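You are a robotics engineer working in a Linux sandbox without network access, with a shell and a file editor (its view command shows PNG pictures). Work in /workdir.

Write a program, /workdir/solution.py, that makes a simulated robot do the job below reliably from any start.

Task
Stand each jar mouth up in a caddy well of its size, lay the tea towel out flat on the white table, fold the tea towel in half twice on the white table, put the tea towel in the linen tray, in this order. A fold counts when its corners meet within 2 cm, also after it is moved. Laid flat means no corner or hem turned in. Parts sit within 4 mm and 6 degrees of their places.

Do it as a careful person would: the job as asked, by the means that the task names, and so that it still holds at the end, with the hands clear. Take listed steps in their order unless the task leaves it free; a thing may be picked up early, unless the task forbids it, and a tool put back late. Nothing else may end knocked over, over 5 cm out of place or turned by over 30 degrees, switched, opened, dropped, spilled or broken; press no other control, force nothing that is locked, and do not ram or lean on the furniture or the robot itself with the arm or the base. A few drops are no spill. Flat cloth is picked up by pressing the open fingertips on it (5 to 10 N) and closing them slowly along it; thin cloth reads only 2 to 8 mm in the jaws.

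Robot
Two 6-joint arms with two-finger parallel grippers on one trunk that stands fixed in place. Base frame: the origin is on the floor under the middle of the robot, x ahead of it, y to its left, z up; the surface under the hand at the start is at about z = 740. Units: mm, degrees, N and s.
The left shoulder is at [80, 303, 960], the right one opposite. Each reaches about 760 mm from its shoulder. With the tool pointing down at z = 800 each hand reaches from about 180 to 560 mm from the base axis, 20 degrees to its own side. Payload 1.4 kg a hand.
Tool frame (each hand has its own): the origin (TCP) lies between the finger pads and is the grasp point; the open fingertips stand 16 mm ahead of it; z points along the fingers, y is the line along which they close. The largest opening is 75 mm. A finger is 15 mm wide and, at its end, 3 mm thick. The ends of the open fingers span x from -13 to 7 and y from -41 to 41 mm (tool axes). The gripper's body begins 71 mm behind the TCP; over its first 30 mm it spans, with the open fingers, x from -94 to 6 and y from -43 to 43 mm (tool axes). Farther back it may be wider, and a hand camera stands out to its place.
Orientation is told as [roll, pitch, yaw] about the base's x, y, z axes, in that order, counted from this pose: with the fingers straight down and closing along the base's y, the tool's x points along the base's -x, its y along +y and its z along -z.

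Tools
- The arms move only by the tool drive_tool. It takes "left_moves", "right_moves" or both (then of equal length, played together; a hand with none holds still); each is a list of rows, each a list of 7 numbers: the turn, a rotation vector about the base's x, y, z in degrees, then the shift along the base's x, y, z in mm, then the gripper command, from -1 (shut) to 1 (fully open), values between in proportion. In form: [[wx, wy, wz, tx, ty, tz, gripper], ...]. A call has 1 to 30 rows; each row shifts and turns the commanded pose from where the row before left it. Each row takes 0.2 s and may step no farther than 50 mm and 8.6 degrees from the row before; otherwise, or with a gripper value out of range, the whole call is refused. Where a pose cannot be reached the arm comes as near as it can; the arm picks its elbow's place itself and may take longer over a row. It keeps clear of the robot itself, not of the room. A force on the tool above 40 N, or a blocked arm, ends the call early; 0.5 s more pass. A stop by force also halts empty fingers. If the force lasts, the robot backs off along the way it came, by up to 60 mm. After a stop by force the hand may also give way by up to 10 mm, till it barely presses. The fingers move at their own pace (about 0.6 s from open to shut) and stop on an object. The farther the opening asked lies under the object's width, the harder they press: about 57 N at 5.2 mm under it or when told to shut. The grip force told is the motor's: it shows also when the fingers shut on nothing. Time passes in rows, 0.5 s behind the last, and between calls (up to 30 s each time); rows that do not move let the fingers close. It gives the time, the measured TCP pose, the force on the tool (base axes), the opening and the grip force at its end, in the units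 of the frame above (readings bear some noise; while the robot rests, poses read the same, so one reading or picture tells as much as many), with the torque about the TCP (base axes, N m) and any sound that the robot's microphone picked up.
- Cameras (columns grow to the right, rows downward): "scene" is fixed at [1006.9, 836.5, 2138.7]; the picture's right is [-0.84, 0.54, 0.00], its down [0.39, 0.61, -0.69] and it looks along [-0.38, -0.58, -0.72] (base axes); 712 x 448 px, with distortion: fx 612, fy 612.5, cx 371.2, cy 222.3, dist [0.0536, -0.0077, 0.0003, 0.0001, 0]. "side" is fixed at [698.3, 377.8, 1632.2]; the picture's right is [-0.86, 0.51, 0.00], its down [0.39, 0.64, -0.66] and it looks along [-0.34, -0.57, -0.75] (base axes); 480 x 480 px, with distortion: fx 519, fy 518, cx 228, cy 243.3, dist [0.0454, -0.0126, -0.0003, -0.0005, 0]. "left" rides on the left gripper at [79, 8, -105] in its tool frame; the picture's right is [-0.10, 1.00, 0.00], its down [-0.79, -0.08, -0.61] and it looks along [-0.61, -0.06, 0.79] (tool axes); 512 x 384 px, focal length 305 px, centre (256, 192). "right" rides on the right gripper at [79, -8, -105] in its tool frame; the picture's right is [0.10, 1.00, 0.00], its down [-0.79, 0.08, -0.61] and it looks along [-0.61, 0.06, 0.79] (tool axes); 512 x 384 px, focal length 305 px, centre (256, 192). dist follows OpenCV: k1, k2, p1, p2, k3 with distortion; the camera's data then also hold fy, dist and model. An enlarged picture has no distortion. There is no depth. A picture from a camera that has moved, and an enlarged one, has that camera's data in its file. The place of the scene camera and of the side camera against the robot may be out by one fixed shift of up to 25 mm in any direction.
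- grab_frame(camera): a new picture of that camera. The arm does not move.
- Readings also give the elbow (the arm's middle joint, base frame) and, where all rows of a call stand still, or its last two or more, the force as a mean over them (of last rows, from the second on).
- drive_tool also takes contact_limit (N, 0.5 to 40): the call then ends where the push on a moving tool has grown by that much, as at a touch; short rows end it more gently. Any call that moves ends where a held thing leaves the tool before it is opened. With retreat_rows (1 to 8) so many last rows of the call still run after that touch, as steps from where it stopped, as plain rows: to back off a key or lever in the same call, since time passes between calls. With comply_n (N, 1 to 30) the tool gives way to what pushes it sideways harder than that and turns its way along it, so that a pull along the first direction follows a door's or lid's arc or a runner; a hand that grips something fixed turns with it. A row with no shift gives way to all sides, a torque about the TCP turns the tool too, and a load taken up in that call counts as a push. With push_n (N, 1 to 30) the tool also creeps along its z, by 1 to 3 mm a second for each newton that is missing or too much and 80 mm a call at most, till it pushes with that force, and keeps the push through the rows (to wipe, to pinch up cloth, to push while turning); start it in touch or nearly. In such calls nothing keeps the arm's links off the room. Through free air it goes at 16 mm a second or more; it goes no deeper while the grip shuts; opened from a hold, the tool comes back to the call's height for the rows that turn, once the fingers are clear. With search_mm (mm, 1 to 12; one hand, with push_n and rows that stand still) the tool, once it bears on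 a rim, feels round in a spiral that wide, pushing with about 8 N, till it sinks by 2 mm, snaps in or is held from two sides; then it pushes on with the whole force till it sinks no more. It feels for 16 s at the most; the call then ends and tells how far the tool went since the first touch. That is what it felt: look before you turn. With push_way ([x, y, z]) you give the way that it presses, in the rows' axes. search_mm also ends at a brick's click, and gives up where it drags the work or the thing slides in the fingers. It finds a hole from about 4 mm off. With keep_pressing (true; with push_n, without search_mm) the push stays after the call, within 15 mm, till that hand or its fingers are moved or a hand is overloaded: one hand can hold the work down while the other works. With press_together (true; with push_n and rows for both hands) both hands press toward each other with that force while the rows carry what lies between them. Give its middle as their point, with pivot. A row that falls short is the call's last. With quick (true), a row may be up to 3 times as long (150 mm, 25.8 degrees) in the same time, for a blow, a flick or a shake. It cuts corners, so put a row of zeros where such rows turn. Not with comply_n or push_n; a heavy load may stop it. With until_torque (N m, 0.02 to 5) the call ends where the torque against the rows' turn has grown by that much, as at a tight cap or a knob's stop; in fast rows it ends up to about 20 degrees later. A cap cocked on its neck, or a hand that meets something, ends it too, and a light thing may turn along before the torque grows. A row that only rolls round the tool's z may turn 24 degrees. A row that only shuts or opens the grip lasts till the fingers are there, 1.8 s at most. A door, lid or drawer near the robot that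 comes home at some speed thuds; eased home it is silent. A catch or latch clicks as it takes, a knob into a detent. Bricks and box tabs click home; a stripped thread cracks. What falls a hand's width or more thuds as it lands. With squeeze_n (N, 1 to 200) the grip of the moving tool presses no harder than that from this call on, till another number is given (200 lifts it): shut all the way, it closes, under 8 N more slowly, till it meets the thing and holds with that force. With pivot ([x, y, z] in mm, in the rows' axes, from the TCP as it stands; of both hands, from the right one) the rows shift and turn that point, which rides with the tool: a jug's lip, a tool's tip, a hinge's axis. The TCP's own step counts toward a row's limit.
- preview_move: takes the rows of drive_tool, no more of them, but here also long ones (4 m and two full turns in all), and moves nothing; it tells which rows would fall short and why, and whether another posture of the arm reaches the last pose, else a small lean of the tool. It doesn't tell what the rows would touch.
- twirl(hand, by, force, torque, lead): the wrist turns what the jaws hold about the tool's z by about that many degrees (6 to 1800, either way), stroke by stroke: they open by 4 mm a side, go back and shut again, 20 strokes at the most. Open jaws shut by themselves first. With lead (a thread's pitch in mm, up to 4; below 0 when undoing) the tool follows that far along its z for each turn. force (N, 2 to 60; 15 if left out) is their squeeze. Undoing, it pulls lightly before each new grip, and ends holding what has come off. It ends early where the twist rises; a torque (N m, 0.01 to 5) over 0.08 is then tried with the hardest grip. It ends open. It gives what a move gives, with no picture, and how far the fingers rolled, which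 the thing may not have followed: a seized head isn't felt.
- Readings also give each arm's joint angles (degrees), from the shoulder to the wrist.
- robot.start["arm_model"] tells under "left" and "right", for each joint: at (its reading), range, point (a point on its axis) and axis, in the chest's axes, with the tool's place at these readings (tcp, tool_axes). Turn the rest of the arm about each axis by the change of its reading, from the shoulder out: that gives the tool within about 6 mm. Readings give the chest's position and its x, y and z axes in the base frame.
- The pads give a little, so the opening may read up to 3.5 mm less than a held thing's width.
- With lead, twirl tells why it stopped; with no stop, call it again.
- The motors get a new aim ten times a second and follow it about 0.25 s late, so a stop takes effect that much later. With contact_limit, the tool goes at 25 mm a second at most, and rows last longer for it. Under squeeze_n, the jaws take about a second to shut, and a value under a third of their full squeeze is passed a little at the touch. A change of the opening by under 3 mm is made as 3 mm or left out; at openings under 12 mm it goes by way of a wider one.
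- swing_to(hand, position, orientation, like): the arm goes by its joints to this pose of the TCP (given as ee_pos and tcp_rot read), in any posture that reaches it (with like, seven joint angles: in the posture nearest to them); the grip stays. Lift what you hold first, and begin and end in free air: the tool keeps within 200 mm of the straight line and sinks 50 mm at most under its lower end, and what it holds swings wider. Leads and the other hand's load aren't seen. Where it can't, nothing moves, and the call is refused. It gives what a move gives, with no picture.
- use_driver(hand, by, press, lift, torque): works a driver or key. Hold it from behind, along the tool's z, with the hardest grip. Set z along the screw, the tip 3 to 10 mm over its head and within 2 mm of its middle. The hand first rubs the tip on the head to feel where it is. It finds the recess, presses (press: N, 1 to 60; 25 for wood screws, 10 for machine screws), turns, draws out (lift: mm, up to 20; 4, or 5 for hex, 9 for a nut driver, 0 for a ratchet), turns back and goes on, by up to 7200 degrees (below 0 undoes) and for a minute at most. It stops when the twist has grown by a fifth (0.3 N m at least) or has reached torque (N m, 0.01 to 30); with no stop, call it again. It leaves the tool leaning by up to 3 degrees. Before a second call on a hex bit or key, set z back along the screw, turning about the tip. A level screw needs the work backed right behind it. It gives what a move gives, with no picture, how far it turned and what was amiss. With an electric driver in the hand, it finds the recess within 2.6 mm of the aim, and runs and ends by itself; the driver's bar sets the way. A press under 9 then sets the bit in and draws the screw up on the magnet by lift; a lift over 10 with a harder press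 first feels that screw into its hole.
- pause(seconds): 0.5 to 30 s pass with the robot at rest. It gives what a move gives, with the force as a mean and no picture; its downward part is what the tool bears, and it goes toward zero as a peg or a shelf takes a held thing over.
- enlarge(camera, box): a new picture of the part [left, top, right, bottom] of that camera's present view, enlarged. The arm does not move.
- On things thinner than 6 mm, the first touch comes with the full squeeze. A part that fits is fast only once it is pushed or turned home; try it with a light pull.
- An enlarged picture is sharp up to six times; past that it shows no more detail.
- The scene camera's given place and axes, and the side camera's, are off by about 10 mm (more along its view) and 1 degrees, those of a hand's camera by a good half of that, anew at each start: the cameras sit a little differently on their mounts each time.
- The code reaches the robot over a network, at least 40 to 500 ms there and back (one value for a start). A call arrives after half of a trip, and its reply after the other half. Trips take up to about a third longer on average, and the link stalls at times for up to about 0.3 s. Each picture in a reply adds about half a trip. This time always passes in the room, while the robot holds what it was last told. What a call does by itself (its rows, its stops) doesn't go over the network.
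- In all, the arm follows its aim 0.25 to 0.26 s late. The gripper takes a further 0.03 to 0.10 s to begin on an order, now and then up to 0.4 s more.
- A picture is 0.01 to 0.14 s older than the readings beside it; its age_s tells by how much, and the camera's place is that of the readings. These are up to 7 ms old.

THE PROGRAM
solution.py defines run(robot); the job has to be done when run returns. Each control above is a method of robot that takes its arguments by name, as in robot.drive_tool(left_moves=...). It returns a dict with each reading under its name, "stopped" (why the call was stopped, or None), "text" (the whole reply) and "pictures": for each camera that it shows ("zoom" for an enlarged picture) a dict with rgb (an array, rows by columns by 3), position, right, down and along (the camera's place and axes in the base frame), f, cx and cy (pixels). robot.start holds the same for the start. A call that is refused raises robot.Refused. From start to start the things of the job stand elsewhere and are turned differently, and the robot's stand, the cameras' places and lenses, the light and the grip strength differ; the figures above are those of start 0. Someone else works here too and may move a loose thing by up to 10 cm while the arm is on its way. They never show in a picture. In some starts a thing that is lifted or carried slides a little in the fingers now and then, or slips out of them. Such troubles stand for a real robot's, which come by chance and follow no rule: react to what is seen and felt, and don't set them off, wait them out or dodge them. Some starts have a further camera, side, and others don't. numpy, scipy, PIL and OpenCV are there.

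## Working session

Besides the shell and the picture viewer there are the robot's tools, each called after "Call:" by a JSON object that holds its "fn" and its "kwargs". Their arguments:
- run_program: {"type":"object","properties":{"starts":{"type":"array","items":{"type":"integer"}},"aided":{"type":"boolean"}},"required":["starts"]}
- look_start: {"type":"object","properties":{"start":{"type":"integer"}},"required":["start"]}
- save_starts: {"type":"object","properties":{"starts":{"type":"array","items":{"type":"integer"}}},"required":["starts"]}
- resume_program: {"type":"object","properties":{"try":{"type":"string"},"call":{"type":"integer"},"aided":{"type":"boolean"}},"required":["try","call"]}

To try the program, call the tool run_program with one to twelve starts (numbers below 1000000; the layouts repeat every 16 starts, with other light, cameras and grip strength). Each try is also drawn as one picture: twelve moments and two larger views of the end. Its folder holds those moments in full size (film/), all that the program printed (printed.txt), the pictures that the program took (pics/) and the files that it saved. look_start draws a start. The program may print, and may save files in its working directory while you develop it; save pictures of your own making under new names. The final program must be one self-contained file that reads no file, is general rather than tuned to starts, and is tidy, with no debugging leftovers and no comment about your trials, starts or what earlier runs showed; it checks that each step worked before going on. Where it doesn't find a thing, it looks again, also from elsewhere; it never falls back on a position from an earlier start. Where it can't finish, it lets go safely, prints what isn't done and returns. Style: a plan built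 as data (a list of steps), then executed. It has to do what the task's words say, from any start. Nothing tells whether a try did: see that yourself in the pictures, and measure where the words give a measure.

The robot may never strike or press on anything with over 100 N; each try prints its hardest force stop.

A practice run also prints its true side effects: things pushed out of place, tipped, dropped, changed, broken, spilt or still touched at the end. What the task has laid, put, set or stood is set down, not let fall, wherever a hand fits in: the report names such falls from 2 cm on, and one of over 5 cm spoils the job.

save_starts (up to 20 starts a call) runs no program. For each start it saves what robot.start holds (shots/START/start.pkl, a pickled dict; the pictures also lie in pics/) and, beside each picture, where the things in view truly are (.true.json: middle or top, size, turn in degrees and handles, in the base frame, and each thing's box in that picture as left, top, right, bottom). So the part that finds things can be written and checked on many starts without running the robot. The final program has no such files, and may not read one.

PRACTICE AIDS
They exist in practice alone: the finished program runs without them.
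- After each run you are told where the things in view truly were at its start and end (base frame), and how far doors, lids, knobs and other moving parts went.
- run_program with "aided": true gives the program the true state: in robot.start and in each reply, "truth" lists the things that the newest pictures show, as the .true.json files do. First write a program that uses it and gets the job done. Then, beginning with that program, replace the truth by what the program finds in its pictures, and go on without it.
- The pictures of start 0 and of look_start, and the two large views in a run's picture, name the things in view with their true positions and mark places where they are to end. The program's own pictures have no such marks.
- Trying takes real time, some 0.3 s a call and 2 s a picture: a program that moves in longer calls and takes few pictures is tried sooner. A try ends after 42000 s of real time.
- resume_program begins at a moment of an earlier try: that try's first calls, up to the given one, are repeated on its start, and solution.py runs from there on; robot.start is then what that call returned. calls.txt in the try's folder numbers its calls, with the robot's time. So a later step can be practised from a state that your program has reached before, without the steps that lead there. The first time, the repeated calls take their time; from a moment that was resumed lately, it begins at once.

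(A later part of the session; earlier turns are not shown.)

View /workdir/view/a.png

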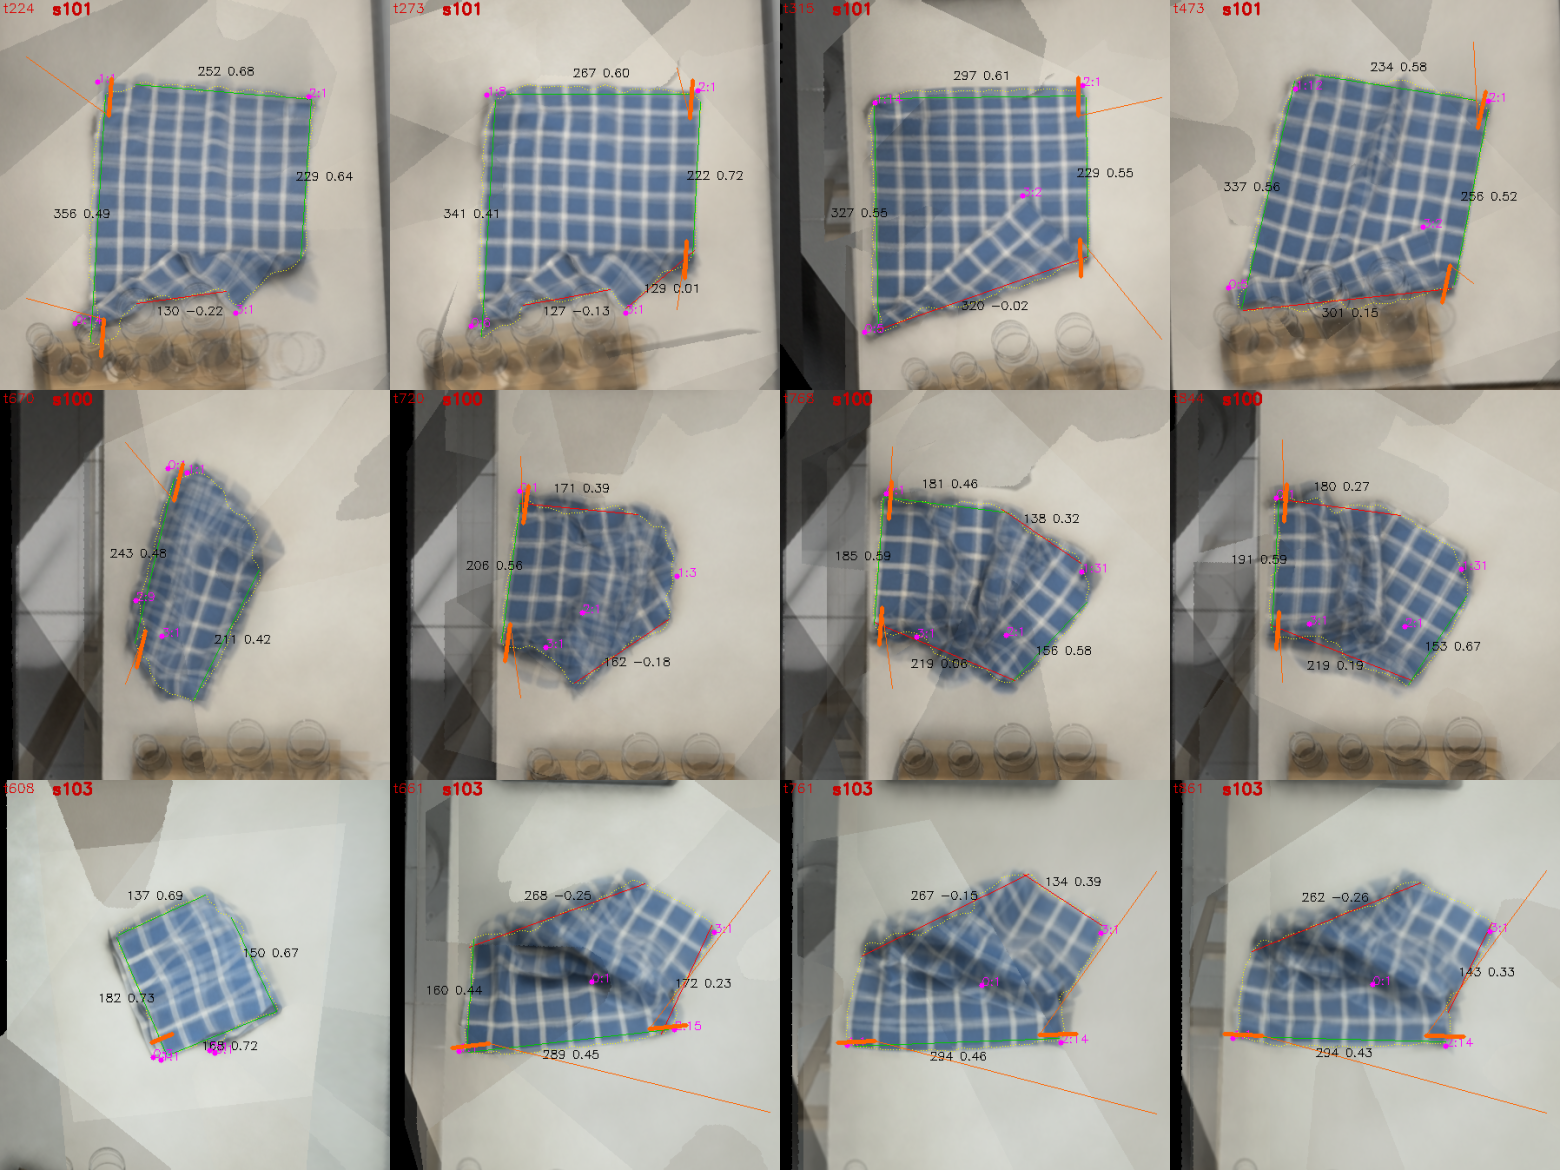

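```bash
cd /workdir; python3 build.py x_full.py; grep -n "lite" dev/*.py | head -8; sed -n 1,200p dev/kit3.py | grep -n -A22 "def watch_work"; cat dev/seq.py
```

```text
3614 lines
dev/kit3.py:50:        lite=Towel.__new__(Towel); lite.__dict__.update({k:v for k,v in tw.__dict__.items() if k in('outline','area','points','middle','footprint','corners')}); lite.stored_hems=tw.hems(); st.lite=lite
dev/t102.py:5:    t=time.time(); ob=Oblong(st.lite.corners,np.array([[1.,1,0]])); o=sorted(halvings(st,ob)); h=best_haul(st,o)
dev/t76.py:13:            c=np.array(ast.literal_eval(m.group(1)),float)
dev/t77.py:9:        if 'HAUL Haul MIDDLE' in l or ('HAUL Slide' in l and last and ast.literal_eval(last.group(1))[0]>300):
dev/t77.py:13:                if k: o.append('%s %s'%(k.group(1),G(ast.literal_eval(k.group(2)))))
dev/t78.py:8:        if ' done [[' in l: prev=np.array(ast.literal_eval(re.search(C4,l).group(1)),float)
dev/t78.py:15:                if k: st[k.group(1)]=np.array(ast.literal_eval(k.group(2)),float)
dev/t78.py:16:                if 'carry' in m: miss=np.array(ast.literal_eval(re.search(r'carry \((\[\[.*?\]\])',m).group(1)))
44:def watch_work(st,filming=True):
45-    """logging around the real code"""
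46-    def seen(tw,*a,**k):
47-        tw.tag='t%03d'%SPY.n; c=towel_truth(st,SPY) if SPY.truth else None; draw_towel(st,tw,tw.tag+'.png',c); st.last_towel=tw
48-        r=tw.tag,'area %.2f seen %.2f rag %.0f'%(tw.area/TOWEL_AREA,tw.share_seen,tw.raggedness),'sides',side_lengths(tw.corners).round()
49-        if SPY.truth: r+=('true',gaps(c),(c[:,2]-740).round(),'err',norm(tw.corners[:,None,:2]-c[:,:2]).min(0).round(),SPY.known['tea towel'].get('lies_open'))
50-        lite=Towel.__new__(Towel); lite.__dict__.update({k:v for k,v in tw.__dict__.items() if k in('outline','area','points','middle','footprint','corners')}); lite.stored_hems=tw.hems(); st.lite=lite
51-        save(st,tw.tag)
52-        return r
53-    trace('see_towel',seen)
54-    def sighted(s,h,arm,*a):
55-        mark=h.pulls[arm].mark; t=''
56-        if not mark: return ...
57-        if SPY.truth: c=towel_truth(st,SPY); t=((c[np.argsort(norm(c-mark.corner))[:2]]-mark.corner)@mark.hems.T).round().tolist()
58-        return arm.name,(mark.hems@s).round(1),'true corners',t
59-    trace('sight',sighted,Haul)
60-    def shot(h,label,cams):
61-        if filming and not isinstance(h,(Slide,Nudge)) and (filming!='folds' or h.pulls[h.arms[0]].kind.strictness>3): film(st,surroundings(at_height(np.mean([p.track[-1] for p in h.pulls.values()],0),TABLE_Z),190),cams,label)
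62-    miss=lambda h,arms,k:[(a.tip-a.tip_at(h.posture(a,k))).round().astype(int).tolist() for a in arms]
63-    trace('pinch',lambda r,h,arms:(shot(h,'shut',[arms[0].name+'!']),miss(h,arms,1),grips(h),*state(st))[1:],Haul)
64-    def frame(h,arm):
65-        """true corners (from the bottom up, near ones first) in the axes of a hook: along the hem away from the robot, inward"""
66-        if not SPY.truth or not h.pulls[arm].mark: return ''
import re,glob,sys
for d in sorted(glob.glob('/workdir/runs/%s_*'%sys.argv[1]),key=lambda d:int(d.split('start')[1])):
    s=d.split('start')[1]+': '
    for l in open(d+'/out.txt'):
        t=re.match(r'\[\d+ (\d+)s',l)
        if 'STEP FAILED' in l: s+='\n    FAIL@%s '%t[1]
        elif 'STEP DONE' in l and ('tea' in l or 'jars' in l): s+='[%s@%s] '%(l.split('DONE ')[1][:4].strip(),t[1])
        elif '] HAUL ' in l:
            w=l.split('] HAUL ')[1].split(); two=len(re.findall(r' [lr] \[',l))
            s+={'Spreading':'S','Haul':'H','Slide':'sl','Nudge':'n','Doubling':'D','Hooking':'','Towing':'T'}[w[0]]+(w[1][0].lower() if w[0] in('Spreading','Haul') else '')+('1' if two==1 and w[0]=='Haul' else '')
        elif 'TROUBLE' in l and 'haul' in l: s+='!'
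        elif 'Traceback' in l: s+=' EXC '
        elif ' see_towel ' in l:
            m=re.search(r'area (\d\.\d+)',l); g=re.search(r"'true', (\[.*?\])",l)
            if m:
                g=sorted(eval(g[1])) if g else [999]*6
                s+='%s%s '%(m[1].replace('0.','.'),'{%d}'%g[5] if g[5]<90 else '(%d,%d)'%(g[0],g[1]) if g[1]<70 else '')
    print(s,l.split(']')[0]+']')
```

```bash
cd /workdir; cat > dev/t103.py <<'E'
# cross hems: feasibility and cost
import sys,pickle,time,re; sys.path.insert(0,'/workdir/dev'); import sol; from sol import *
import __main__
for p in sys.argv[1:]:
    st,known=pickle.load(open('/workdir/runs/108_start'+p+'.pk','rb')); tw=st.lite; print(p,'area %.2f'%(tw.area/TOWEL_AREA))
    for hem in tw.stored_hems:
        if not(hem.alignment>0.3 and 160<norm(hem.end-hem.start)<1.05*TOWEL_LENGTH): continue
        t=time.time(); o=[Option(x.cost+pen,x.pulls,Spreading) for drag,pen in DRAG_COSTS.items() for x in hem_spreads(st,tw,[],hem,replace(CORNER_PINCH,drag=drag))]
        found=[]
        for k,x in enumerate(sorted(o)):
            h=x.make(st,*x.pulls)
            if h.cost<1e3: found.append((x.cost+h.cost,k,x.cost,h))
            if len(found)==3: break
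        s=''
        if found:
            c,k,xc,h=min(found,key=lambda f:f[0]); s='#%d rough %.1f haul %.1f turn %d lay %d '%(k,xc,h.cost,h.turn/DEG,bearing(h.lay)/DEG)+' '.join('%s %s>%s'%(a.name[0],q.track[0,:2].round(),q.track[-1,:2].round()) for a,q in h.pulls.items())
        print('   hem',hem.start[:2].round(),hem.end[:2].round(),'own %.1f'%(hem.flaw/8-25*hem.alignment),s or 'INFEASIBLE %.1f'%min(o).cost,'%.0fs'%(time.time()-t))
E
(python3 dev/t103.py 98/t249 98/t277 106/t303 108/t271 > /tmp/a.txt 2>&1 &  python3 dev/t103.py 101/t315 101/t473 108/t323 106/t354 > /tmp/b.txt 2>&1; wait); cat /tmp/a.txt /tmp/b.txt
cat > dev/t104.py <<'E'
import re,glob,sys
R=[]
for run in sys.argv[1:]:
  for d in sorted(glob.glob(f'/workdir/runs/{run}_*')):
    a=None; h=None
    for l in open(d+'/out.txt'):
        if 'HAUL Spreading CORNER' in l: h=[int(re.search(r'turn(-?\d+)',l)[1]),a,d.split('start')[1],l.split('turn')[1].strip()[:70],'']
        if 'haul TROUBLE' in l and h: h[4]='!'
        if ' see_towel ' in l and 'area' in l:
            a=float(re.search(r'area (\d\.\d+)',l)[1])
            if h and abs(h[0])>45: print(run,h[2],h[1],'->',a,h[4],h[3])
            h=None
E
python3 dev/t104.py 094 108
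```

```text
98/t249 area 0.86
   hem [ 686. -154.] [692. 177.] own -11.8 #0 rough 26.2 haul 3.4 turn 10 lay 9 r [ 677. -122.]>[ 636. -119.] l [679. 146.]>[576. 224.] 4s
   hem [382. 188.] [ 386. -137.] own -10.5 #0 rough 15.2 haul 7.2 turn 0 lay 180 l [389. 156.]>[256. 182.] r [ 387. -108.]>[ 256. -166.] 4s
   hem [689. 180.] [379. 185.] own -15.0 #0 rough 68.0 haul 25.0 turn 91 lay 180 l [661. 170.]>[256. 182.] r [411. 176.]>[ 256. -166.] 3s
   hem [ 391. -142.] [ 688. -151.] own -11.4 #0 rough 46.7 haul 26.7 turn -86 lay 180 l [ 417. -129.]>[256. 182.] r [ 653. -142.]>[ 256. -166.] 5s
98/t277 area 0.85
   hem [ 542. -152.] [543. 175.] own -13.7 #0 rough 18.2 haul 2.0 turn 9 lay 9 r [ 531. -118.]>[ 636. -119.] l [529. 146.]>[576. 224.] 4s
   hem [232. 173.] [ 238. -134.] own -12.1 #0 rough 16.2 haul 11.9 turn -1 lay 180 l [241. 144.]>[256. 182.] r [ 247. -106.]>[ 256. -166.] 4s
   hem [537. 180.] [235. 175.] own -15.1 #7 rough 50.4 haul 17.1 turn 90 lay 180 l [509. 167.]>[256. 182.] r [263. 168.]>[ 256. -166.] 4s
   hem [ 243. -140.] [ 545. -149.] own -15.6 #0 rough 31.9 haul 10.0 turn -268 lay 0 r [ 271. -135.]>[ 668. -165.] l [ 509. -140.]>[668. 183.] 3s
106/t303 area 0.84
   hem [ 688. -147.] [693. 165.] own -12.4 #0 rough 20.9 haul 5.5 turn 0 lay 0 r [ 678. -113.]>[ 670. -166.] l [680. 135.]>[670. 182.] 3s
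   hem [690. 167.] [383. 160.] own -13.5 #0 rough 57.6 haul 23.9 turn 89 lay 180 l [662. 158.]>[258. 179.] r [416. 155.]>[ 258. -169.] 3s
   hem [383. 160.] [ 399. -127.] own -7.7 #0 rough 16.9 haul 7.1 turn -1 lay 180 l [394. 129.]>[258. 179.] r [ 402. -115.]>[ 258. -169.] 4s
   hem [ 418. -162.] [ 691. -145.] own -7.6 #0 rough 57.7 haul 26.9 turn 267 lay 180 l [ 442. -146.]>[258. 179.] r [ 658. -134.]>[ 258. -169.] 3s
108/t271 area 0.85
   hem [ 224. -165.] [ 605. -140.] own -16.4 #0 rough 36.5 haul 16.1 turn 276 lay -169 l [ 253. -153.]>[253. 158.] r [ 576. -134.]>[ 313. -185.] 5s
   hem [601. 107.] [315.  96.] own 0.5 #1 rough 36.0 haul 12.8 turn 87 lay 180 l [567.  95.]>[242. 184.] r [327.  83.]>[ 242. -164.] 4s
   hem [235. 139.] [ 224. -165.] own -12.5 #0 rough 14.6 haul 11.7 turn 2 lay 180 l [240. 112.]>[242. 125.] r [ 229. -131.]>[ 242. -145.] 4s
   hem [ 605. -140.] [601. 107.] own -9.7 #0 rough 13.9 haul 4.6 turn 0 lay 0 r [ 595. -111.]>[ 654. -144.] l [593.  77.]>[654. 126.] 3s
101/t315 area 0.76
   hem [247. 145.] [ 241. -182.] own -8.2 #0 rough 20.6 haul 8.1 turn 0 lay 180 l [251. 113.]>[280. 141.] r [ 247. -153.]>[ 280. -207.] 4s
   hem [ 246. -188.] [ 543. -192.] own -12.6 #10 rough 59.7 haul 17.3 turn -89 lay 180 l [ 275. -185.]>[262. 160.] r [ 513. -188.]>[ 262. -188.] 6s
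   hem [ 546. -189.] [548.  40.] own 0.6 #0 rough 14.4 haul 5.3 turn 0 lay 0 r [ 535. -163.]>[ 654. -190.] l [537.  15.]>[654. 158.] 3s
101/t473 area 0.78
   hem [320. 195.] [ 398. -133.] own -6.5 #0 rough 20.6 haul 13.0 turn -12 lay 180 l [337. 165.]>[280. 141.] r [ 397. -105.]>[ 280. -207.] 4s
   hem [676. -91.] [627. 159.] own -1.0 #0 rough 19.5 haul 8.4 turn -11 lay 0 r [661. -65.]>[ 654. -190.] l [621. 132.]>[654. 158.] 3s
   hem [ 427. -142.] [ 658. -105.] own 1.7 #7 rough 68.0 haul 26.4 turn 261 lay 180 l [ 437. -132.]>[263. 141.] r [ 644. -100.]>[ 263. -129.] 8s
108/t323 area 0.84
   hem [ 229. -163.] [ 604. -181.] own -14.4 #0 rough 33.2 haul 14.3 turn -77 lay -169 l [ 259. -152.]>[253. 158.] r [ 573. -167.]>[ 313. -185.] 4s
   hem [622.  74.] [243. 108.] own -15.7 #2 rough 38.0 haul 16.8 turn 85 lay 170 l [590.  65.]>[313. 205.] r [271.  97.]>[ 253. -137.] 4s
   hem [240. 107.] [ 227. -160.] own -9.9 #0 rough 14.1 haul 12.0 turn 2 lay 180 l [249.  74.]>[242. 125.] r [ 241. -131.]>[ 242. -145.] 4s
   hem [ 604. -181.] [622.  74.] own -10.4 #0 rough 14.9 haul 4.6 turn 4 lay 0 r [ 595. -149.]>[ 654. -144.] l [611.  43.]>[654. 126.] 3s
106/t354 area 0.89
   hem [ 645. -110.] [596. 224.] own -9.1 #0 rough 20.7 haul 2.3 turn 1 lay 9 r [632. -94.]>[ 638. -120.] l [589. 192.]>[578. 222.] 4s
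   hem [290. 167.] [ 355. -157.] own -8.2 #0 rough 19.6 haul 4.5 turn 0 lay -170 l [305. 143.]>[268. 173.] r [ 357. -132.]>[ 329. -170.] 4s
   hem [596. 224.] [295. 173.] own -14.5 #0 rough 46.5 haul 12.0 turn 81 lay 180 l [567. 210.]>[258. 140.] r [323. 173.]>[ 258. -130.] 3s
   hem [ 353. -153.] [ 642. -117.] own -9.9 #12 rough 70.7 haul 31.5 turn 264 lay 180 l [ 382. -138.]>[255. 200.] r [ 613. -115.]>[255. -70.] 7s
094 80 0.49 -> 0.28  -61 r [ 473 -133]>[ 695 -288] l [253 -98]>[576  38]
094 80 0.95 -> 0.7  78 l [ 468 -156]>[ 217 -138] r [ 304 -256]>[ 336 -465]
094 81 0.43 -> 0.72  -62 l [451 -35]>[287 187] r [ 618 -124]>[ 287 -160]
094 82 0.59 -> 0.99  50 l [587 174]>[255 184] r [401  19]>[ 255 -163]
094 83 0.62 -> 1.0  -59 r [578  47]>[ 670 -108] l [316 149]>[609 234]
094 83 0.36 -> 0.43  270 l [ 364 -108]>[289 191] r [ 584 -107]>[ 289 -156]
094 85 0.51 -> 0.96  -46 r [ 461 -100]>[ 653 -189] l [277  78]>[653 158]
094 85 0.71 -> 0.99  75 r [ 250 -101]>[ 580 -250] l [539 -76]>[640  92]
094 85 0.51 -> 0.95  269 l [ 406 -101]>[261 160] r [634 -98]>[ 261 -187]
094 87 0.68 -> 0.88  -57 l [429  -2]>[255 178] r [ 652 -149]>[ 255 -169]
094 90 0.46 -> 0.64  -50 l [401  31]>[260 178] r [ 574 -112]>[ 260 -169]
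094 90 0.47 -> 0.6  88 r [ 340 -104]>[ 672 -167] l [484 -99]>[672 180]
094 91 0.43 -> 0.73  -57 r [496 166]>[648  50] l [330 322]>[708 392]
094 91 0.75 -> 0.87  69 r [308  66]>[623  45] l [496  68]>[716 298]
094 91 0.57 -> 0.7  -86 l [321 178]>[321 434] r [498 134]>[261  92]
094 91 0.72 -> 0.96  -289 r [317  74]>[623  45] l [494  70]>[716 298]
094 91 0.66 -> 0.71  -263 r [333 126]>[648  50] l [516  69]>[708 392]
108 103 0.51 -> 0.52 ! -85 r [494  63]>[ 668 -164] l [265  84]>[668 183]
108 103 0.52 -> 0.53 ! -86 r [498  63]>[ 668 -164] l [260  78]>[668 183]
108 103 0.53 -> 0.52 ! -88 r [500  69]>[ 668 -164] l [263  78]>[668 183]
108 103 0.52 -> 0.51 ! -89 r [497  70]>[ 668 -164] l [261  75]>[668 183]
108 103 0.51 -> 0.51 ! -90 r [495  72]>[ 668 -164] l [259  71]>[668 183]
108 103 0.51 -> 0.98  -92 r [493  80]>[ 668 -164] l [269  71]>[668 183]
108 104 0.45 -> 0.46  -90 r [501  64]>[ 665 -169] l [263  66]>[665 178]
108 104 0.26 -> 0.35  -73 l [279 168]>[253 176] r [416 126]>[ 253 -171]
108 105 0.46 -> 0.98  -269 r [253 -74]>[ 655 -178] l [477 -78]>[655 169]
108 105 0.43 -> 0.95  -85 l [410 -41]>[243 171] r [646 -62]>[ 243 -176]
108 109 0.64 -> 0.92 ! -100 r [ 564 -256]>[ 580 -529] l [ 357 -294]>[ 580 -181]
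108 109 0.6 -> 0.58 ! 67 l [ 350 -109]>[ 212 -154] r [ 285 -239]>[ 435 -420]
108 109 0.58 -> 0.64  73 l [381 -77]>[ 212 -154] r [ 291 -219]>[ 435 -420]
108 109 0.5 -> 0.85  -60 r [ 484 -136]>[ 713 -436] l [ 256 -134]>[ 539 -134]
108 98 0.66 -> 0.83  -58 l [403 -18]>[255 182] r [ 612 -149]>[ 255 -165]
108 99 0.35 -> 0.82  81 r [311 -76]>[ 682 -174] l [461 -52]>[682 173]
```

```bash
cd /workdir; grep -n -A9 "\[661 " runs/108_start103/out.txt | cut -c1-220 | head -40; grep -c "has been moved" runs/108_*/out.txt; grep -B3 -A3 "has been moved" runs/108_start101/out.txt | cut -c1-200 | sed -n 1,30p; cat src/50_station.py
```

```text
198:[661 1750s r3870 c185] SAVED t661 after call 661
199:[661 1750s r3870 c185] see_towel ('t661', 'area 0.51 seen 1.00 rag 97', 'sides', array([395., 278., 291., 163.]), 'true', [215, 152, 190, 311, 138, 405], array([ 1.,  1., 15.,  1.]), 'err', array([133.,  12.,  16., 1
200:[661 1750s r3878 c191] HAUL Spreading CORNER c7.3 gap75 turn-85 r [494  63]>[ 668 -164] l [265  84]>[668 183]
201-[704 1854s r4197 c192] pinch TROUBLE the fingers do not catch the towel
202-[704 1854s r4197 c192] haul TROUBLE the fingers do not catch the towel
203-[714 1874s r4228 c194] SAVED t714 after call 714
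204-[714 1874s r4228 c194] see_towel ('t714', 'area 0.52 seen 1.00 rag 130', 'sides', array([408., 312., 299., 165.]), 'true', [211, 160, 188, 306, 139, 398], array([ 1.,  2., 11.,  1.]), 'err', array([126.,  15.,  15., 
205-[714 1874s r4233 c199] HAUL Spreading CORNER c7.9 gap78 turn-86 r [498  63]>[ 668 -164] l [260  78]>[668 183]
206-[751 1961s r4484 c200] pinch TROUBLE the fingers do not catch the towel
207-[751 1961s r4484 c200] haul TROUBLE the fingers do not catch the towel
208-[761 1980s r4518 c201] SAVED t761 after call 761
209-[761 1980s r4518 c201] see_towel ('t761', 'area 0.53 seen 1.00 rag 89', 'sides', array([381., 245., 381., 245.]), 'true', [212, 169, 187, 308, 142, 399], array([ 1.,  1., 14.,  1.]), 'err', array([202.,  23.,  74.,  
runs/108_start100/out.txt:0
runs/108_start101/out.txt:16
runs/108_start102/out.txt:0
runs/108_start103/out.txt:0
runs/108_start104/out.txt:0
runs/108_start105/out.txt:0
runs/108_start106/out.txt:0
runs/108_start108/out.txt:0
runs/108_start109/out.txt:0
runs/108_start97/out.txt:0
runs/108_start98/out.txt:0
runs/108_start99/out.txt:0
[273 571s r1089 c45] see_towel ('t273', 'area 0.76 seen 1.00 rag 34', 'sides', array([348., 307., 249., 323.]), 'true', [333, 336, 223, 303, 470, 372], array([6., 8., 1., 1.]), 'err', array([  9.,  15
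[273 571s r1097 c52] HAUL Spreading CORNER c6.7 gap88 turn-2 r [ 673 -117]>[ 654 -189] l [668  58]>[654 158]
[278 597s r1113 c53] has_moved True
[278 597s r1113 c53] haul TROUBLE the tea towel has been moved
[288 616s r1131 c55] SAVED t288 after call 288
[288 616s r1131 c55] see_towel ('t288', 'area 0.75 seen 1.00 rag 31', 'sides', array([337., 306., 259., 317.]), 'true', [333, 336, 223, 303, 470, 372], array([6., 8., 1., 1.]), 'err', array([ 13.,  16
[288 616s r1138 c62] HAUL Spreading CORNER c7.8 gap83 turn-3 l [382 128]>[262 160] r [ 392 -107]>[ 262 -187]
--
[459 1077s r2361 c109] see_towel ('t459', 'area 0.77 seen 0.92 rag 16', 'sides', array([359., 287., 274., 314.]), 'true', [301, 204, 294, 279, 461, 270], array([ 5., 12.,  1.,  2.]), 'err', array([38.
[459 1077s r2370 c118] HAUL Spreading CORNER c7.9 gap59 turn-10 r [658 -66]>[ 654 -189] l [623 130]>[654 158]
[463 1100s r2387 c119] has_moved True
[463 1100s r2387 c119] haul TROUBLE the tea towel has been moved
[473 1118s r2404 c121] SAVED t473 after call 473
[473 1118s r2404 c121] see_towel ('t473', 'area 0.78 seen 0.99 rag 14', 'sides', array([356., 289., 288., 310.]), 'true', [301, 204, 294, 279, 461, 270], array([ 5., 12.,  1.,  2.]), 'err', array([ 37
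[473 1118s r2412 c128] HAUL Spreading CORNER c8.4 gap60 turn-12 r [661 -65]>[ 654 -189] l [620 132]>[654 158]
[478 1145s r2430 c129] has_moved True
[478 1145s r2430 c129] haul TROUBLE the tea towel has been moved
[488 1164s r2447 c131] SAVED t488 after call 488
[488 1164s r2447 c131] see_towel ('t488', 'area 0.78 seen 0.99 rag 18', 'sides', array([358., 287., 289., 311.]), 'true', [301, 204, 294, 279, 461, 270], array([ 5., 12.,  1.,  2.]), 'err', array([ 38
[488 1164s r2455 c139] HAUL Spreading CORNER c8.2 gap59 turn-11 r [658 -62]>[ 654 -189] l [621 134]>[654 158]
--
[692 1764s r3795 c214] see_towel ('t692', 'area 0.75 seen 0.99 rag 18', 'sides', array([296., 273., 305., 345.]), 'true', [296, 219, 298, 297, 456, 313], array([ 7., 18., 10.,  2.]), 'err', array([32.
[692 1764s r3803 c222] HAUL Spreading CORNER c6.6 gap74 turn2 r [ 658 -117]>[ 654 -189] l [667  92]>[654 158]
[696 1786s r3818 c224] has_moved True
[696 1786s r3818 c224] haul TROUBLE the tea towel has been moved
[714 1823s r3847 c227] SAVED t714 after call 714
[714 1823s r3847 c227] see_towel ('t714', 'area 0.75 seen 1.00 rag 19', 'sides', array([298., 268., 305., 345.]), 'true', [296, 219, 298, 297, 456, 313], array([ 7., 18., 10.,  2.]), 'err', array([34.
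[714 1823s r3856 c236] HAUL Spreading CORNER c6.6 gap61 turn2 r [ 658 -113]>[ 654 -189] l [666  84]>[654 158]
[718 1847s r3872 c237] has_moved True
[718 1847s r3872 c237] haul TROUBLE the tea towel has been moved
# -------------------------------------------------------------------------- getting about, looking

FOLDED = np.array([0, -35, 115, 75, 0, 0]) * DEG


class Station:
    """The robot at its table: safe travel, pictures and the calibration."""

    def __init__(self, robot):
        self.rig, self.random = Rig(robot), np.random.default_rng(0)
        self.arms = self.rig.arms
        hands = {arm.name: arm for arm in self.arms}
        self.cameras = {name: Camera(name, picture, hands.get(name))
                        for name, picture in robot.start["pictures"].items()}
        self.forget()

    def forget(self):
        """Drops all that has been learnt of the room and the cameras."""
        self.room = Room()
        self.fixed = [camera for camera in self.cameras.values() if not camera.arm]
        self.calibration = Calibration(self.arms, self.cameras.values())

    def clearance(self, arm, joints, opening=FULL_OPENING, ignore=()):
        """Distance from an arm to the room and to the other arm as it stands."""
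        other = self.rig.other(arm)
        return np.minimum(self.room.clearance(arm, joints, opening, ignore),
                          gap_between(arm, joints, other, other.joints, (opening, other.width)) - 5)

    def route(self, arm, goal, ignore=()):
        """A joint path to the goal that keeps clear, by way of raised postures if need be."""
        start, opening = arm.joints, max(arm.opening, arm.width)
        ends = self.clearance(arm, np.array([start, goal]), opening, ignore)

        def detours(q):
            position, tool = arm.forward(q)
            poses = [position + 50 * UP, position + 110 * UP, position - 70 * tool[:, 2] + 40 * UP]
            postures = [q] + [arm.inverse(p, tool) for p in poses]
            postures += [q + np.array([swivel * arm.side, -lift, 0, 0, 0, 0]) * DEG
                         for swivel, lift in ((0, 15), (0, 30), (10, 3), (25, 0), (25, 20), (-25, 10))]
            postures += [np.append(q[0] + swivel * arm.side * DEG, FOLDED[1:]) for swivel in (0, 35)]
            return [p for p in postures if p is q or arm.slack(p) > 0]

        def length(vias):
            return abs(np.diff([start, *vias, goal], axis=0)).max(axis=1).sum()

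        narrow = None
        for vias in sorted(itertools.product(detours(start), detours(goal)), key=length):
            legs = zip((start, *vias), (*vias, goal))
            path = np.vstack([np.linspace(a, b, int(abs(b - a).max() / (2.5 * DEG)) + 2) for a, b in legs])
            way = np.concatenate([[0], np.cumsum(norm(np.diff(arm.forward(path)[0], axis=0)))])
            needed = np.minimum(22, np.minimum(ends[0] + 0.1 * way, ends[1] + 0.1 * (way[-1] - way)) - 3)
            gaps = self.clearance(arm, path, opening, ignore)
            if (gaps > needed).all():
                return path
            if narrow is None and (gaps > np.minimum(needed - 3, 10)).all():
                narrow = path
        if narrow is None:
            raise Trouble(f"the {arm.name} arm has no clear way")
        return narrow

    def travel(self, arm, goal, ignore=(), speed=1.0, rest=1):
        if abs(goal - arm.joints).max() > 1.5 * DEG:
            self.rig.follow({arm: self.route(arm, goal, ignore)}, speed, rest=rest)

    def visit(self, arm, postures):
        """Travels to the first of some postures to which there is a clear way; returns its number."""
        for number, posture in enumerate(postures[:6]):
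            try:
                path = self.route(arm, posture)
            except Trouble:
                continue
            if abs(posture - arm.joints).max() > 1.5 * DEG:
                self.rig.follow({arm: path}, rest=2)
            return number
        raise Trouble(f"the {arm.name} arm has no clear way")

    def park(self, *arms, showing=np.zeros((0, 3))):
        """Folds arms away, each where it hides least of some points from the fixed cameras."""
        waiting = list(arms or self.arms)
        for number, arm in enumerate(waiting):
            postures = FOLDED + np.outer([55, 90, 125, 20], [arm.side * DEG, 0, 0, 0, 0, 0])
            centres, radii = arm.balls(postures, arm.width)
            cost = 0.03 * abs(postures - arm.joints).max(axis=1) + [0, 0.03, 0.06, 0.06]
            for camera in self.fixed if len(showing) else ():
                eye = camera.pose()[0]
                beside = norm(np.cross(centres[:, :, None] - eye, unit(showing - eye)))
                cost += (beside < radii[:, None] + 15).any(axis=1).mean(axis=1)
            try:
                self.visit(arm, postures[np.argsort(cost + 9 * (self.clearance(arm, postures) < 25))])
            except Trouble:
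                if number:
                    raise
                waiting += [self.rig.other(arm), arm]

    def let_go(self, *arms):
        """Opens hands and lifts those that are low off whatever is under them."""
        for arm in arms or self.arms:
            if arm.opening < FULL_OPENING:
                self.rig.set_jaws({arm: min(max(arm.width + 18, 45), FULL_OPENING)})
            position, tool = arm.pose
            path = arm.inverse(np.linspace(position, at_height(position, SAFE_HEIGHT + 45), 12), tool)
            path = path[np.minimum.accumulate(arm.slack(path)) > min(arm.slack(arm.joints), 0) - 2 * DEG]
            if position[2] < SAFE_HEIGHT + 35:
                self.rig.follow({arm: path}, speed=0.4)
            arm.opening = FULL_OPENING

    def look(self, camera, around=None):
        """A new view; with points `around`, enlarged to what holds them, or None if they are out of sight."""
        if around is not None:
            pixels = camera.pixels(around, camera.pose())
            low, high = (np.clip(edge, 0, camera.size).astype(int) for edge in (pixels.min(0), pixels.max(0)))
            if (high - low).min() < 12:
                return None
            if (camera.size / (high - low)).min() > 1.3:
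                reply = self.rig.call("enlarge", camera=camera.name, box=[*low.tolist(), *high.tolist()])
                return View(camera, reply["pictures"]["zoom"], self.arms)
        return View(camera, self.rig.call("grab_frame", camera=camera.name)["pictures"][camera.name], self.arms)

    def watch(self, around):
        """Views of some points from the fixed cameras."""
        return [view for view in (self.look(camera, around) for camera in self.fixed) if view]

    def viewpoints(self, arm, points, weights=1.0, margin=15):
        """Clear postures that show much of some points, and how steeply they show each (0: not at all)."""
        camera = self.cameras[arm.name]
        joints = self.random.uniform([-1.1, -0.9, 0.7, 0, -0.6, -1.75], [1.1, 1.2, 2.6, 1.45, 0.6, 1.75], (12000, 6))
        joints[:, 0] += bearing(points.mean(axis=0) - arm.base)
        joints = joints[arm.slack(joints) > 0]
        eyes, axes = arm.camera(joints)
        seen = camera.clear_of_fingers(points, (eyes, axes), margin)
        best = np.argsort(-(seen * weights).sum(axis=1), kind="stable")[:500]
        best = best[self.clearance(arm, joints[best]) > 28]
        sight = unit(eyes[best, None] - points)
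        steepness = seen[best] * sight[..., 2]
        for z in (TRUNK_BOTTOM, TRUNK_TOP):
            crossing = points + sight * (z - points[:, 2:]) / np.maximum(sight[..., 2:], 1e-3)
            steepness *= (abs(crossing[..., :2] - TRUNK_MIDDLE) > TRUNK_HALF).any(axis=-1) | (eyes[best, 2:] < z)
        return joints[best], steepness

    def overlook(self, arms, points, enlarged=False):
        """Views, one for each arm listed, that together show as much of some points as can be."""
        views, times_seen = [], np.zeros(len(points))
        for arm in arms:
            weights = 1 / (1 + 3 * times_seen) ** 2
            joints, steepness = self.viewpoints(arm, points, weights)
            if not steepness.any():
                continue
            gain = np.sqrt(steepness) @ weights * (1 - 0.03 * abs(joints - arm.joints).max(axis=1))
            order = np.argsort(-gain)
            times_seen += steepness[order[self.visit(arm, joints[order])]]
            views.append(self.look(self.cameras[arm.name], surroundings(points, 30) if enlarged else None))
        return [view for view in views if view]


def surroundings(points, margin, rise=0.0):
    """The corners of boxes around points, for choosing what to enlarge."""
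    steps = np.array(list(itertools.product((-margin, margin), (-margin, margin), (0, rise))))
    return (np.reshape(points, (-1, 1, 3)) + steps).reshape(-1, 3)
```

```bash
cd /workdir; cat > dev/t105.py <<'E'
import re,glob,sys
for run in sys.argv[1:]:
  for d in sorted(glob.glob(f'/workdir/runs/{run}_*')):
    on=False
    for l in open(d+'/out.txt'):
        if 'HAUL Doubling' in l: on=True; print('==',d.split('start')[1])
        if 'STEP FAILED' in l: on=False
        if not on: continue
        b=l.split('] ',1)[-1].strip()
        if b.startswith('see_towel'): print('  ',re.sub(r"array|'|\.(?=[,\]])|seen \S+ |, 'err'.*",'',b[10:])[:150])
        elif b.startswith(('will_do','ledges','top_layer','Corner','see_corner')): print('       ',b[:170])
        elif b.startswith('HAUL') and 'Doubling' not in b: print('     ',b[:30])
E
python3 dev/t105.py 108 | cut -c1-170 | head -150
```

```text
== 100
      HAUL Hooking HOOK c9.4 gap27 t
   (t489, area 0.24 rag 11, sides, ([194, 168, 171, 158]), true, [5, 33, 17, 35, 31, 15], ([ 1,  3,  1, 14])
        ledges -0@12 -0@12 n1 at [ 466. -156.] top [-2. -8.] true c0[41, 1] c2[10, 7] c1[45, 2] c3[40, 12]
        will_do (np.True_, 'its corne', 1, 2)
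      HAUL Slide WIDE_TOUCH c9.8 gap
   (t515, area 0.25 rag 10, sides, ([164, 173, 171, 196]), true, [4, 23, 44, 37, 34, 45], ([2, 4, 1, 8])
      HAUL Slide WIDE_TOUCH c1.0 gap
   (t533, area 0.25 rag 10, sides, ([167, 166, 200, 164]), true, [3, 22, 44, 37, 35, 45], ([2, 4, 1, 8])
      HAUL Towing SCOOP c5.0 gap999 
   (t561, area 0.25 rag 21, sides, ([165, 184, 161, 195]), true, [3, 22, 30, 45, 42, 32], ([ 6,  7,  5, 13])
        ledges 24@40 13@32 n1 at [ 333. -318.] top [16.  9.] true c2[-6, 7] c0[35, 1] c1[38, 2] c3[11, 18]
      HAUL Nudge NUDGE c3.6 gap999 t
   (t578, area 0.25 rag 12, sides, ([180, 168, 196, 158]), true, [4, 15, 34, 44, 41, 36], ([ 5,  7,  5, 12])
        ledges 15@40 13@36 n1 at [ 330. -320.] top [11.  7.] true c0[30, 4] c2[-10, 9] c1[33, 4] c3[0, 18]
      HAUL Nudge NUDGE c2.1 gap999 t
   (t595, area 0.26 rag 20, sides, ([180, 172, 195, 164]), true, [3, 13, 38, 44, 41, 41], ([ 6,  7,  5, 13])
        ledges 5@12 6@12 n1 at [ 329. -310.] top [5. 6.] true c2[-2, 11] c0[39, 6] c1[42, 6] c3[4, 19]
        will_do (np.False_, 'its corne', 7, 5)
== 102
      HAUL Hooking HOOK c7.9 gap25 t
   (t411, area 0.25 rag 15, sides, ([152, 184, 158, 209]), true, [7, 17, 44, 30, 29, 46], ([7, 2, 2, 1])
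        ledges 4@28 22@40 n11 at [460. 150.] top [ 0. 19.] true c3[27, -7] c1[-5, 26] c2[12, 1] c0[-1, 27]
      HAUL Nudge NUDGE c0.5 gap999 t
   (t434, area 0.22 rag 12, sides, ([149, 170, 150, 189]), true, [7, 16, 37, 27, 21, 43], ([5, 1, 3, 1])
        ledges 5@16 16@36 n13 at [454. 152.] top [ 5. 11.] true c1[-1, 15] c3[34, -10] c2[19, -3] c0[4, 10]
      HAUL Nudge NUDGE c0.4 gap999 t
   (t451, area 0.24 rag 16, sides, ([152, 184, 157, 196]), true, [9, 18, 37, 27, 20, 44], ([5, 1, 1, 1])
        ledges 4@16 13@36 n18 at [460. 165.] top [ 5. 15.] true c1[0, 24] c2[20, 7] c3[36, -1] c0[4, 17]
      HAUL Nudge NUDGE c0.4 gap999 t
   (t474, area 0.24 rag 10, sides, ([152, 182, 153, 195]), true, [17, 15, 26, 23, 13, 38], ([6, 1, 1, 1])
        ledges 5@28 4@32 n1 at [466. 160.] top [0. 3.] true c1[-6, 14] c2[12, -1] c3[26, -7] c0[1, -1]
        will_do (np.True_, 'its corne', -13, 1)
      HAUL Slide WIDE_TOUCH c2.0 gap
   (t499, area 0.23 rag 13, sides, ([147, 192, 153, 189]), true, [17, 17, 28, 23, 13, 40], ([7, 1, 1, 1])
      HAUL Towing SCOOP c3.0 gap999 
   (t523, area 0.23 rag 10, sides, ([144, 191, 144, 194]), true, [29, 20, 14, 24, 12, 41], ([14, 17,  5,  5])
        ledges 15@28 1@12 n9 at [ 494. -298.] top [10.  1.] true c3[19, -2] c2[2, 7] c0[9, 3] c1[-10, 24]
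      HAUL Nudge NUDGE c6.6 gap999 t
   (t542, area 0.23 rag 13, sides, ([162, 192, 125, 193]), true, [27, 19, 26, 19, 18, 38], ([23,  5,  5,  5])
        ledges 8@40 -0@12 n1 at [ 488. -304.] top [-1.  1.] true c1[-16, 18] c2[-6, 1] c3[11, -8] c0[-5, 0]
        will_do (np.True_, 'its corne', 1, 3)
== 103
      HAUL Hooking HOOK c8.7 gap21 t
   (t524, area 0.26 rag 21, sides, ([162, 187, 184, 185]), true, [22, 6, 85, 57, 79, 63], ([7, 5, 1, 1])
        ledges 22@12 36@20 n1 at [429. 133.] top [19. 27.] true c1[25, -6] c0[3, -2]
      HAUL Nudge NUDGE c0.3 gap999 t
   (t543, area 0.26 rag 18, sides, ([156, 192, 188, 180]), true, [23, 6, 83, 55, 77, 61], ([6, 1, 2, 1])
        ledges 16@16 26@16 n2 at [428. 132.] top [15. 19.] true c1[24, -12] c0[3, -6]
      HAUL Nudge NUDGE c0.3 gap999 t
   (t564, area 0.26 rag 18, sides, ([156, 200, 188, 175]), true, [24, 6, 85, 56, 79, 62], ([6, 1, 2, 1])
        ledges 22@12 25@12 n2 at [424. 133.] top [22. 17.] true c1[28, -11] c0[6, -3]
      HAUL Nudge NUDGE c0.3 gap999 t
   (t583, area 0.27 rag 20, sides, ([155, 197, 193, 180]), true, [22, 7, 88, 59, 81, 66], ([4, 1, 2, 1])
        ledges 22@20 9@12 n12 at [433. 150.] top [20. 10.] true c1[22, 7] c0[2, 15]
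      HAUL Nudge NUDGE c0.3 gap999 t
   (t608, area 0.27 rag 12, sides, ([154, 195, 180, 191]), true, [13, 9, 89, 71, 82, 78], ([3, 1, 1, 1])
        ledges 10@28 2@20 n10 at [433. 143.] top [8. 1.] true c1[7, 0] c0[-2, 9]
      HAUL Nudge NUDGE c0.3 gap999 t
   (t628, area 0.27 rag 14, sides, ([149, 196, 182, 196]), true, [14, 8, 90, 70, 82, 77], ([2, 1, 1, 1])
        ledges 9@20 1@20 n8 at [429. 143.] top [ 8. -2.] true c1[11, -3] c0[1, 7]
        will_do (np.False_, 'its corne', 27, 7)
== 104
      HAUL Hooking HOOK c8.5 gap25 t
   (t445, area 0.21 rag 15, sides, ([181, 130, 178, 161]), true, [19, 17, 35, 11, 29, 19], ([ 1,  1,  1, 14])
        ledges 3@12 18@16 n17 at [ 446. -146.] top [ 7. 22.] true c0[19, -4] c1[13, 15] c2[4, 21] c3[13, 28]
      HAUL Nudge NUDGE c0.3 gap999 t
   (t464, area 0.22 rag 22, sides, ([177, 152, 181, 157]), true, [16, 21, 31, 8, 23, 20], ([ 1,  1,  1, 18])
        ledges 2@12 13@20 n15 at [ 445. -147.] top [ 4. 14.] true c0[21, -4] c1[13, 10] c2[5, 13] c3[14, 21]
      HAUL Nudge NUDGE c0.3 gap999 t
   (t485, area 0.22 rag 10, sides, ([175, 151, 174, 160]), true, [16, 21, 31, 9, 23, 20], ([ 1,  1,  1, 19])
        ledges 1@12 10@20 n14 at [ 453. -156.] top [ 2. 14.] true c0[16, 0] c1[10, 15] c2[1, 19] c3[11, 25]
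      HAUL Nudge NUDGE c0.3 gap999 t
   (t504, area 0.22 rag 15, sides, ([159, 142, 188, 163]), true, [14, 21, 27, 9, 22, 19], ([ 1,  1,  1, 19])
        ledges 0@12 7@24 n12 at [ 445. -156.] top [2. 7.] true c0[23, -3] c1[15, 9] c2[6, 10] c3[15, 16]
        will_do (np.False_, 'its corne', 11, 2)
== 104
      HAUL Hooking HOOK c8.7 gap24 t
   (t811, area 0.24 rag 13, sides, ([155, 186, 154, 188]), true, [27, 3, 30, 10, 31, 7], ([7, 2, 1, 2])
        ledges 22@20 -0@12 n3 at [430. 121.] top [27. -6.] true c2[32, 5] c1[28, -4] c3[31, 2] c0[2, 0]
      HAUL Nudge NUDGE c0.3 gap999 t
   (t831, area 0.24 rag 17, sides, ([164, 182, 156, 194]), true, [17, 3, 29, 23, 31, 21], ([4, 1, 1, 2])
        ledges 13@20 -0@12 n7 at [430. 130.] top [13. -2.] true c1[15, -5] c2[31, 12] c3[30, 9] c0[1, 4]
      HAUL Nudge NUDGE c0.3 gap999 t
   (t852, area 0.25 rag 16, sides, ([181, 184, 140, 194]), true, [8, 3, 29, 30, 32, 27], ([4, 1, 1, 2])
        ledges 5@16 -0@12 n5 at [426. 130.] top [ 6. -2.] true c1[6, -3] c2[31, 12] c3[30, 10] c0[1, 4]
        will_do (np.False_, 'its corne', 26, 21)
== 105
      HAUL Hooking HOOK c8.8 gap24 t
   (t380, area 0.26 rag 20, sides, ([212, 171, 187, 151]), true, [4, 13, 33, 37, 41, 29], ([1, 1, 1, 3])
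        ledges 9@12 17@40 n1 at [ 428. -131.] top [9. 2.] true c0[41, -13] c1[37, -11] c2[2, 1] c3[14, 6]
      HAUL Nudge NUDGE c0.3 gap999 t
   (t400, area 0.25 rag 11, sides, ([195, 169, 183, 152]), true, [3, 11, 28, 35, 38, 25], ([1, 1, 1, 4])
        ledges 9@12 8@36 n1 at [ 431. -139.] top [10. -0.] true c0[39, -7] c1[36, -6] c2[2, 2] c3[12, 3]
        will_do (np.False_, 'its corne', 2, 0)
== 105
      HAUL Hooking HOOK c8.8 gap20 t
   (t660, area 0.25 rag 42, sides, ([232, 175, 154, 157]), true, [29, 3, 50, 55, 53, 53], ([1, 6, 1, 1])
== 97
      HAUL Hooking HOOK c8.2 gap34 t
   (t534, area 0.49 rag 9, sides, ([197, 301, 189, 304]), true, [10, 31, 308, 307, 315, 300], ([11,  8,  1,  2])
        ledges -0@12 -0@12 n1 at [ 333. -106.] top [-4.  0.] true c2[27, -2] c3[-4, 3]
        ledges -0@12 -0@12 n0 at [ 643. -102.] top [-1. -1.] true c1[5, 6] c0[0, -2]
        will_do (np.True_, 'its corne', -12, 3)
== 97
      HAUL Hooking HOOK c8.4 gap30 t
   (t612, area 0.26 rag 39, sides, ([221, 105, 193, 220]), true, [172, 179, 56, 186, 234, 150], ([2, 4, 7, 6])
== 97
      HAUL Hooking HOOK c8.1 gap35 t
   (t971, area 0.26 rag 12, sides, ([183, 184, 180, 171]), true, [27, 32, 38, 79, 70, 49], ([1, 3, 1, 1])
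        ledges 16@12 28@40 n2 at [ 409. -130.] top [19. 19.] true c2[8, 11] c3[40, 5]
      HAUL Nudge NUDGE c0.3 gap999 t
   (t989, area 0.26 rag 9, sides, ([179, 185, 177, 171]), true, [29, 30, 39, 80, 68, 50], ([1, 3, 1, 1])
        ledges 16@12 18@40 n2 at [ 413. -122.] top [18.  9.] true c2[4, 1] c3[34, -1]
== 99
      HAUL Hooking HOOK c9.2 gap26 t
   (t703, area 0.26 rag 22, sides, ([206, 158, 197, 157]), true, [16, 18, 49, 53, 39, 61], ([3, 5, 1, 1])
        ledges 9@24 27@40 n28 at [ 437. -148.] top [11. 24.] true c3[21, 44] c2[15, 27] c0[42, 0] c1[58, -5]
        will_do (np.False_, 'its corne', 9, 6)
```

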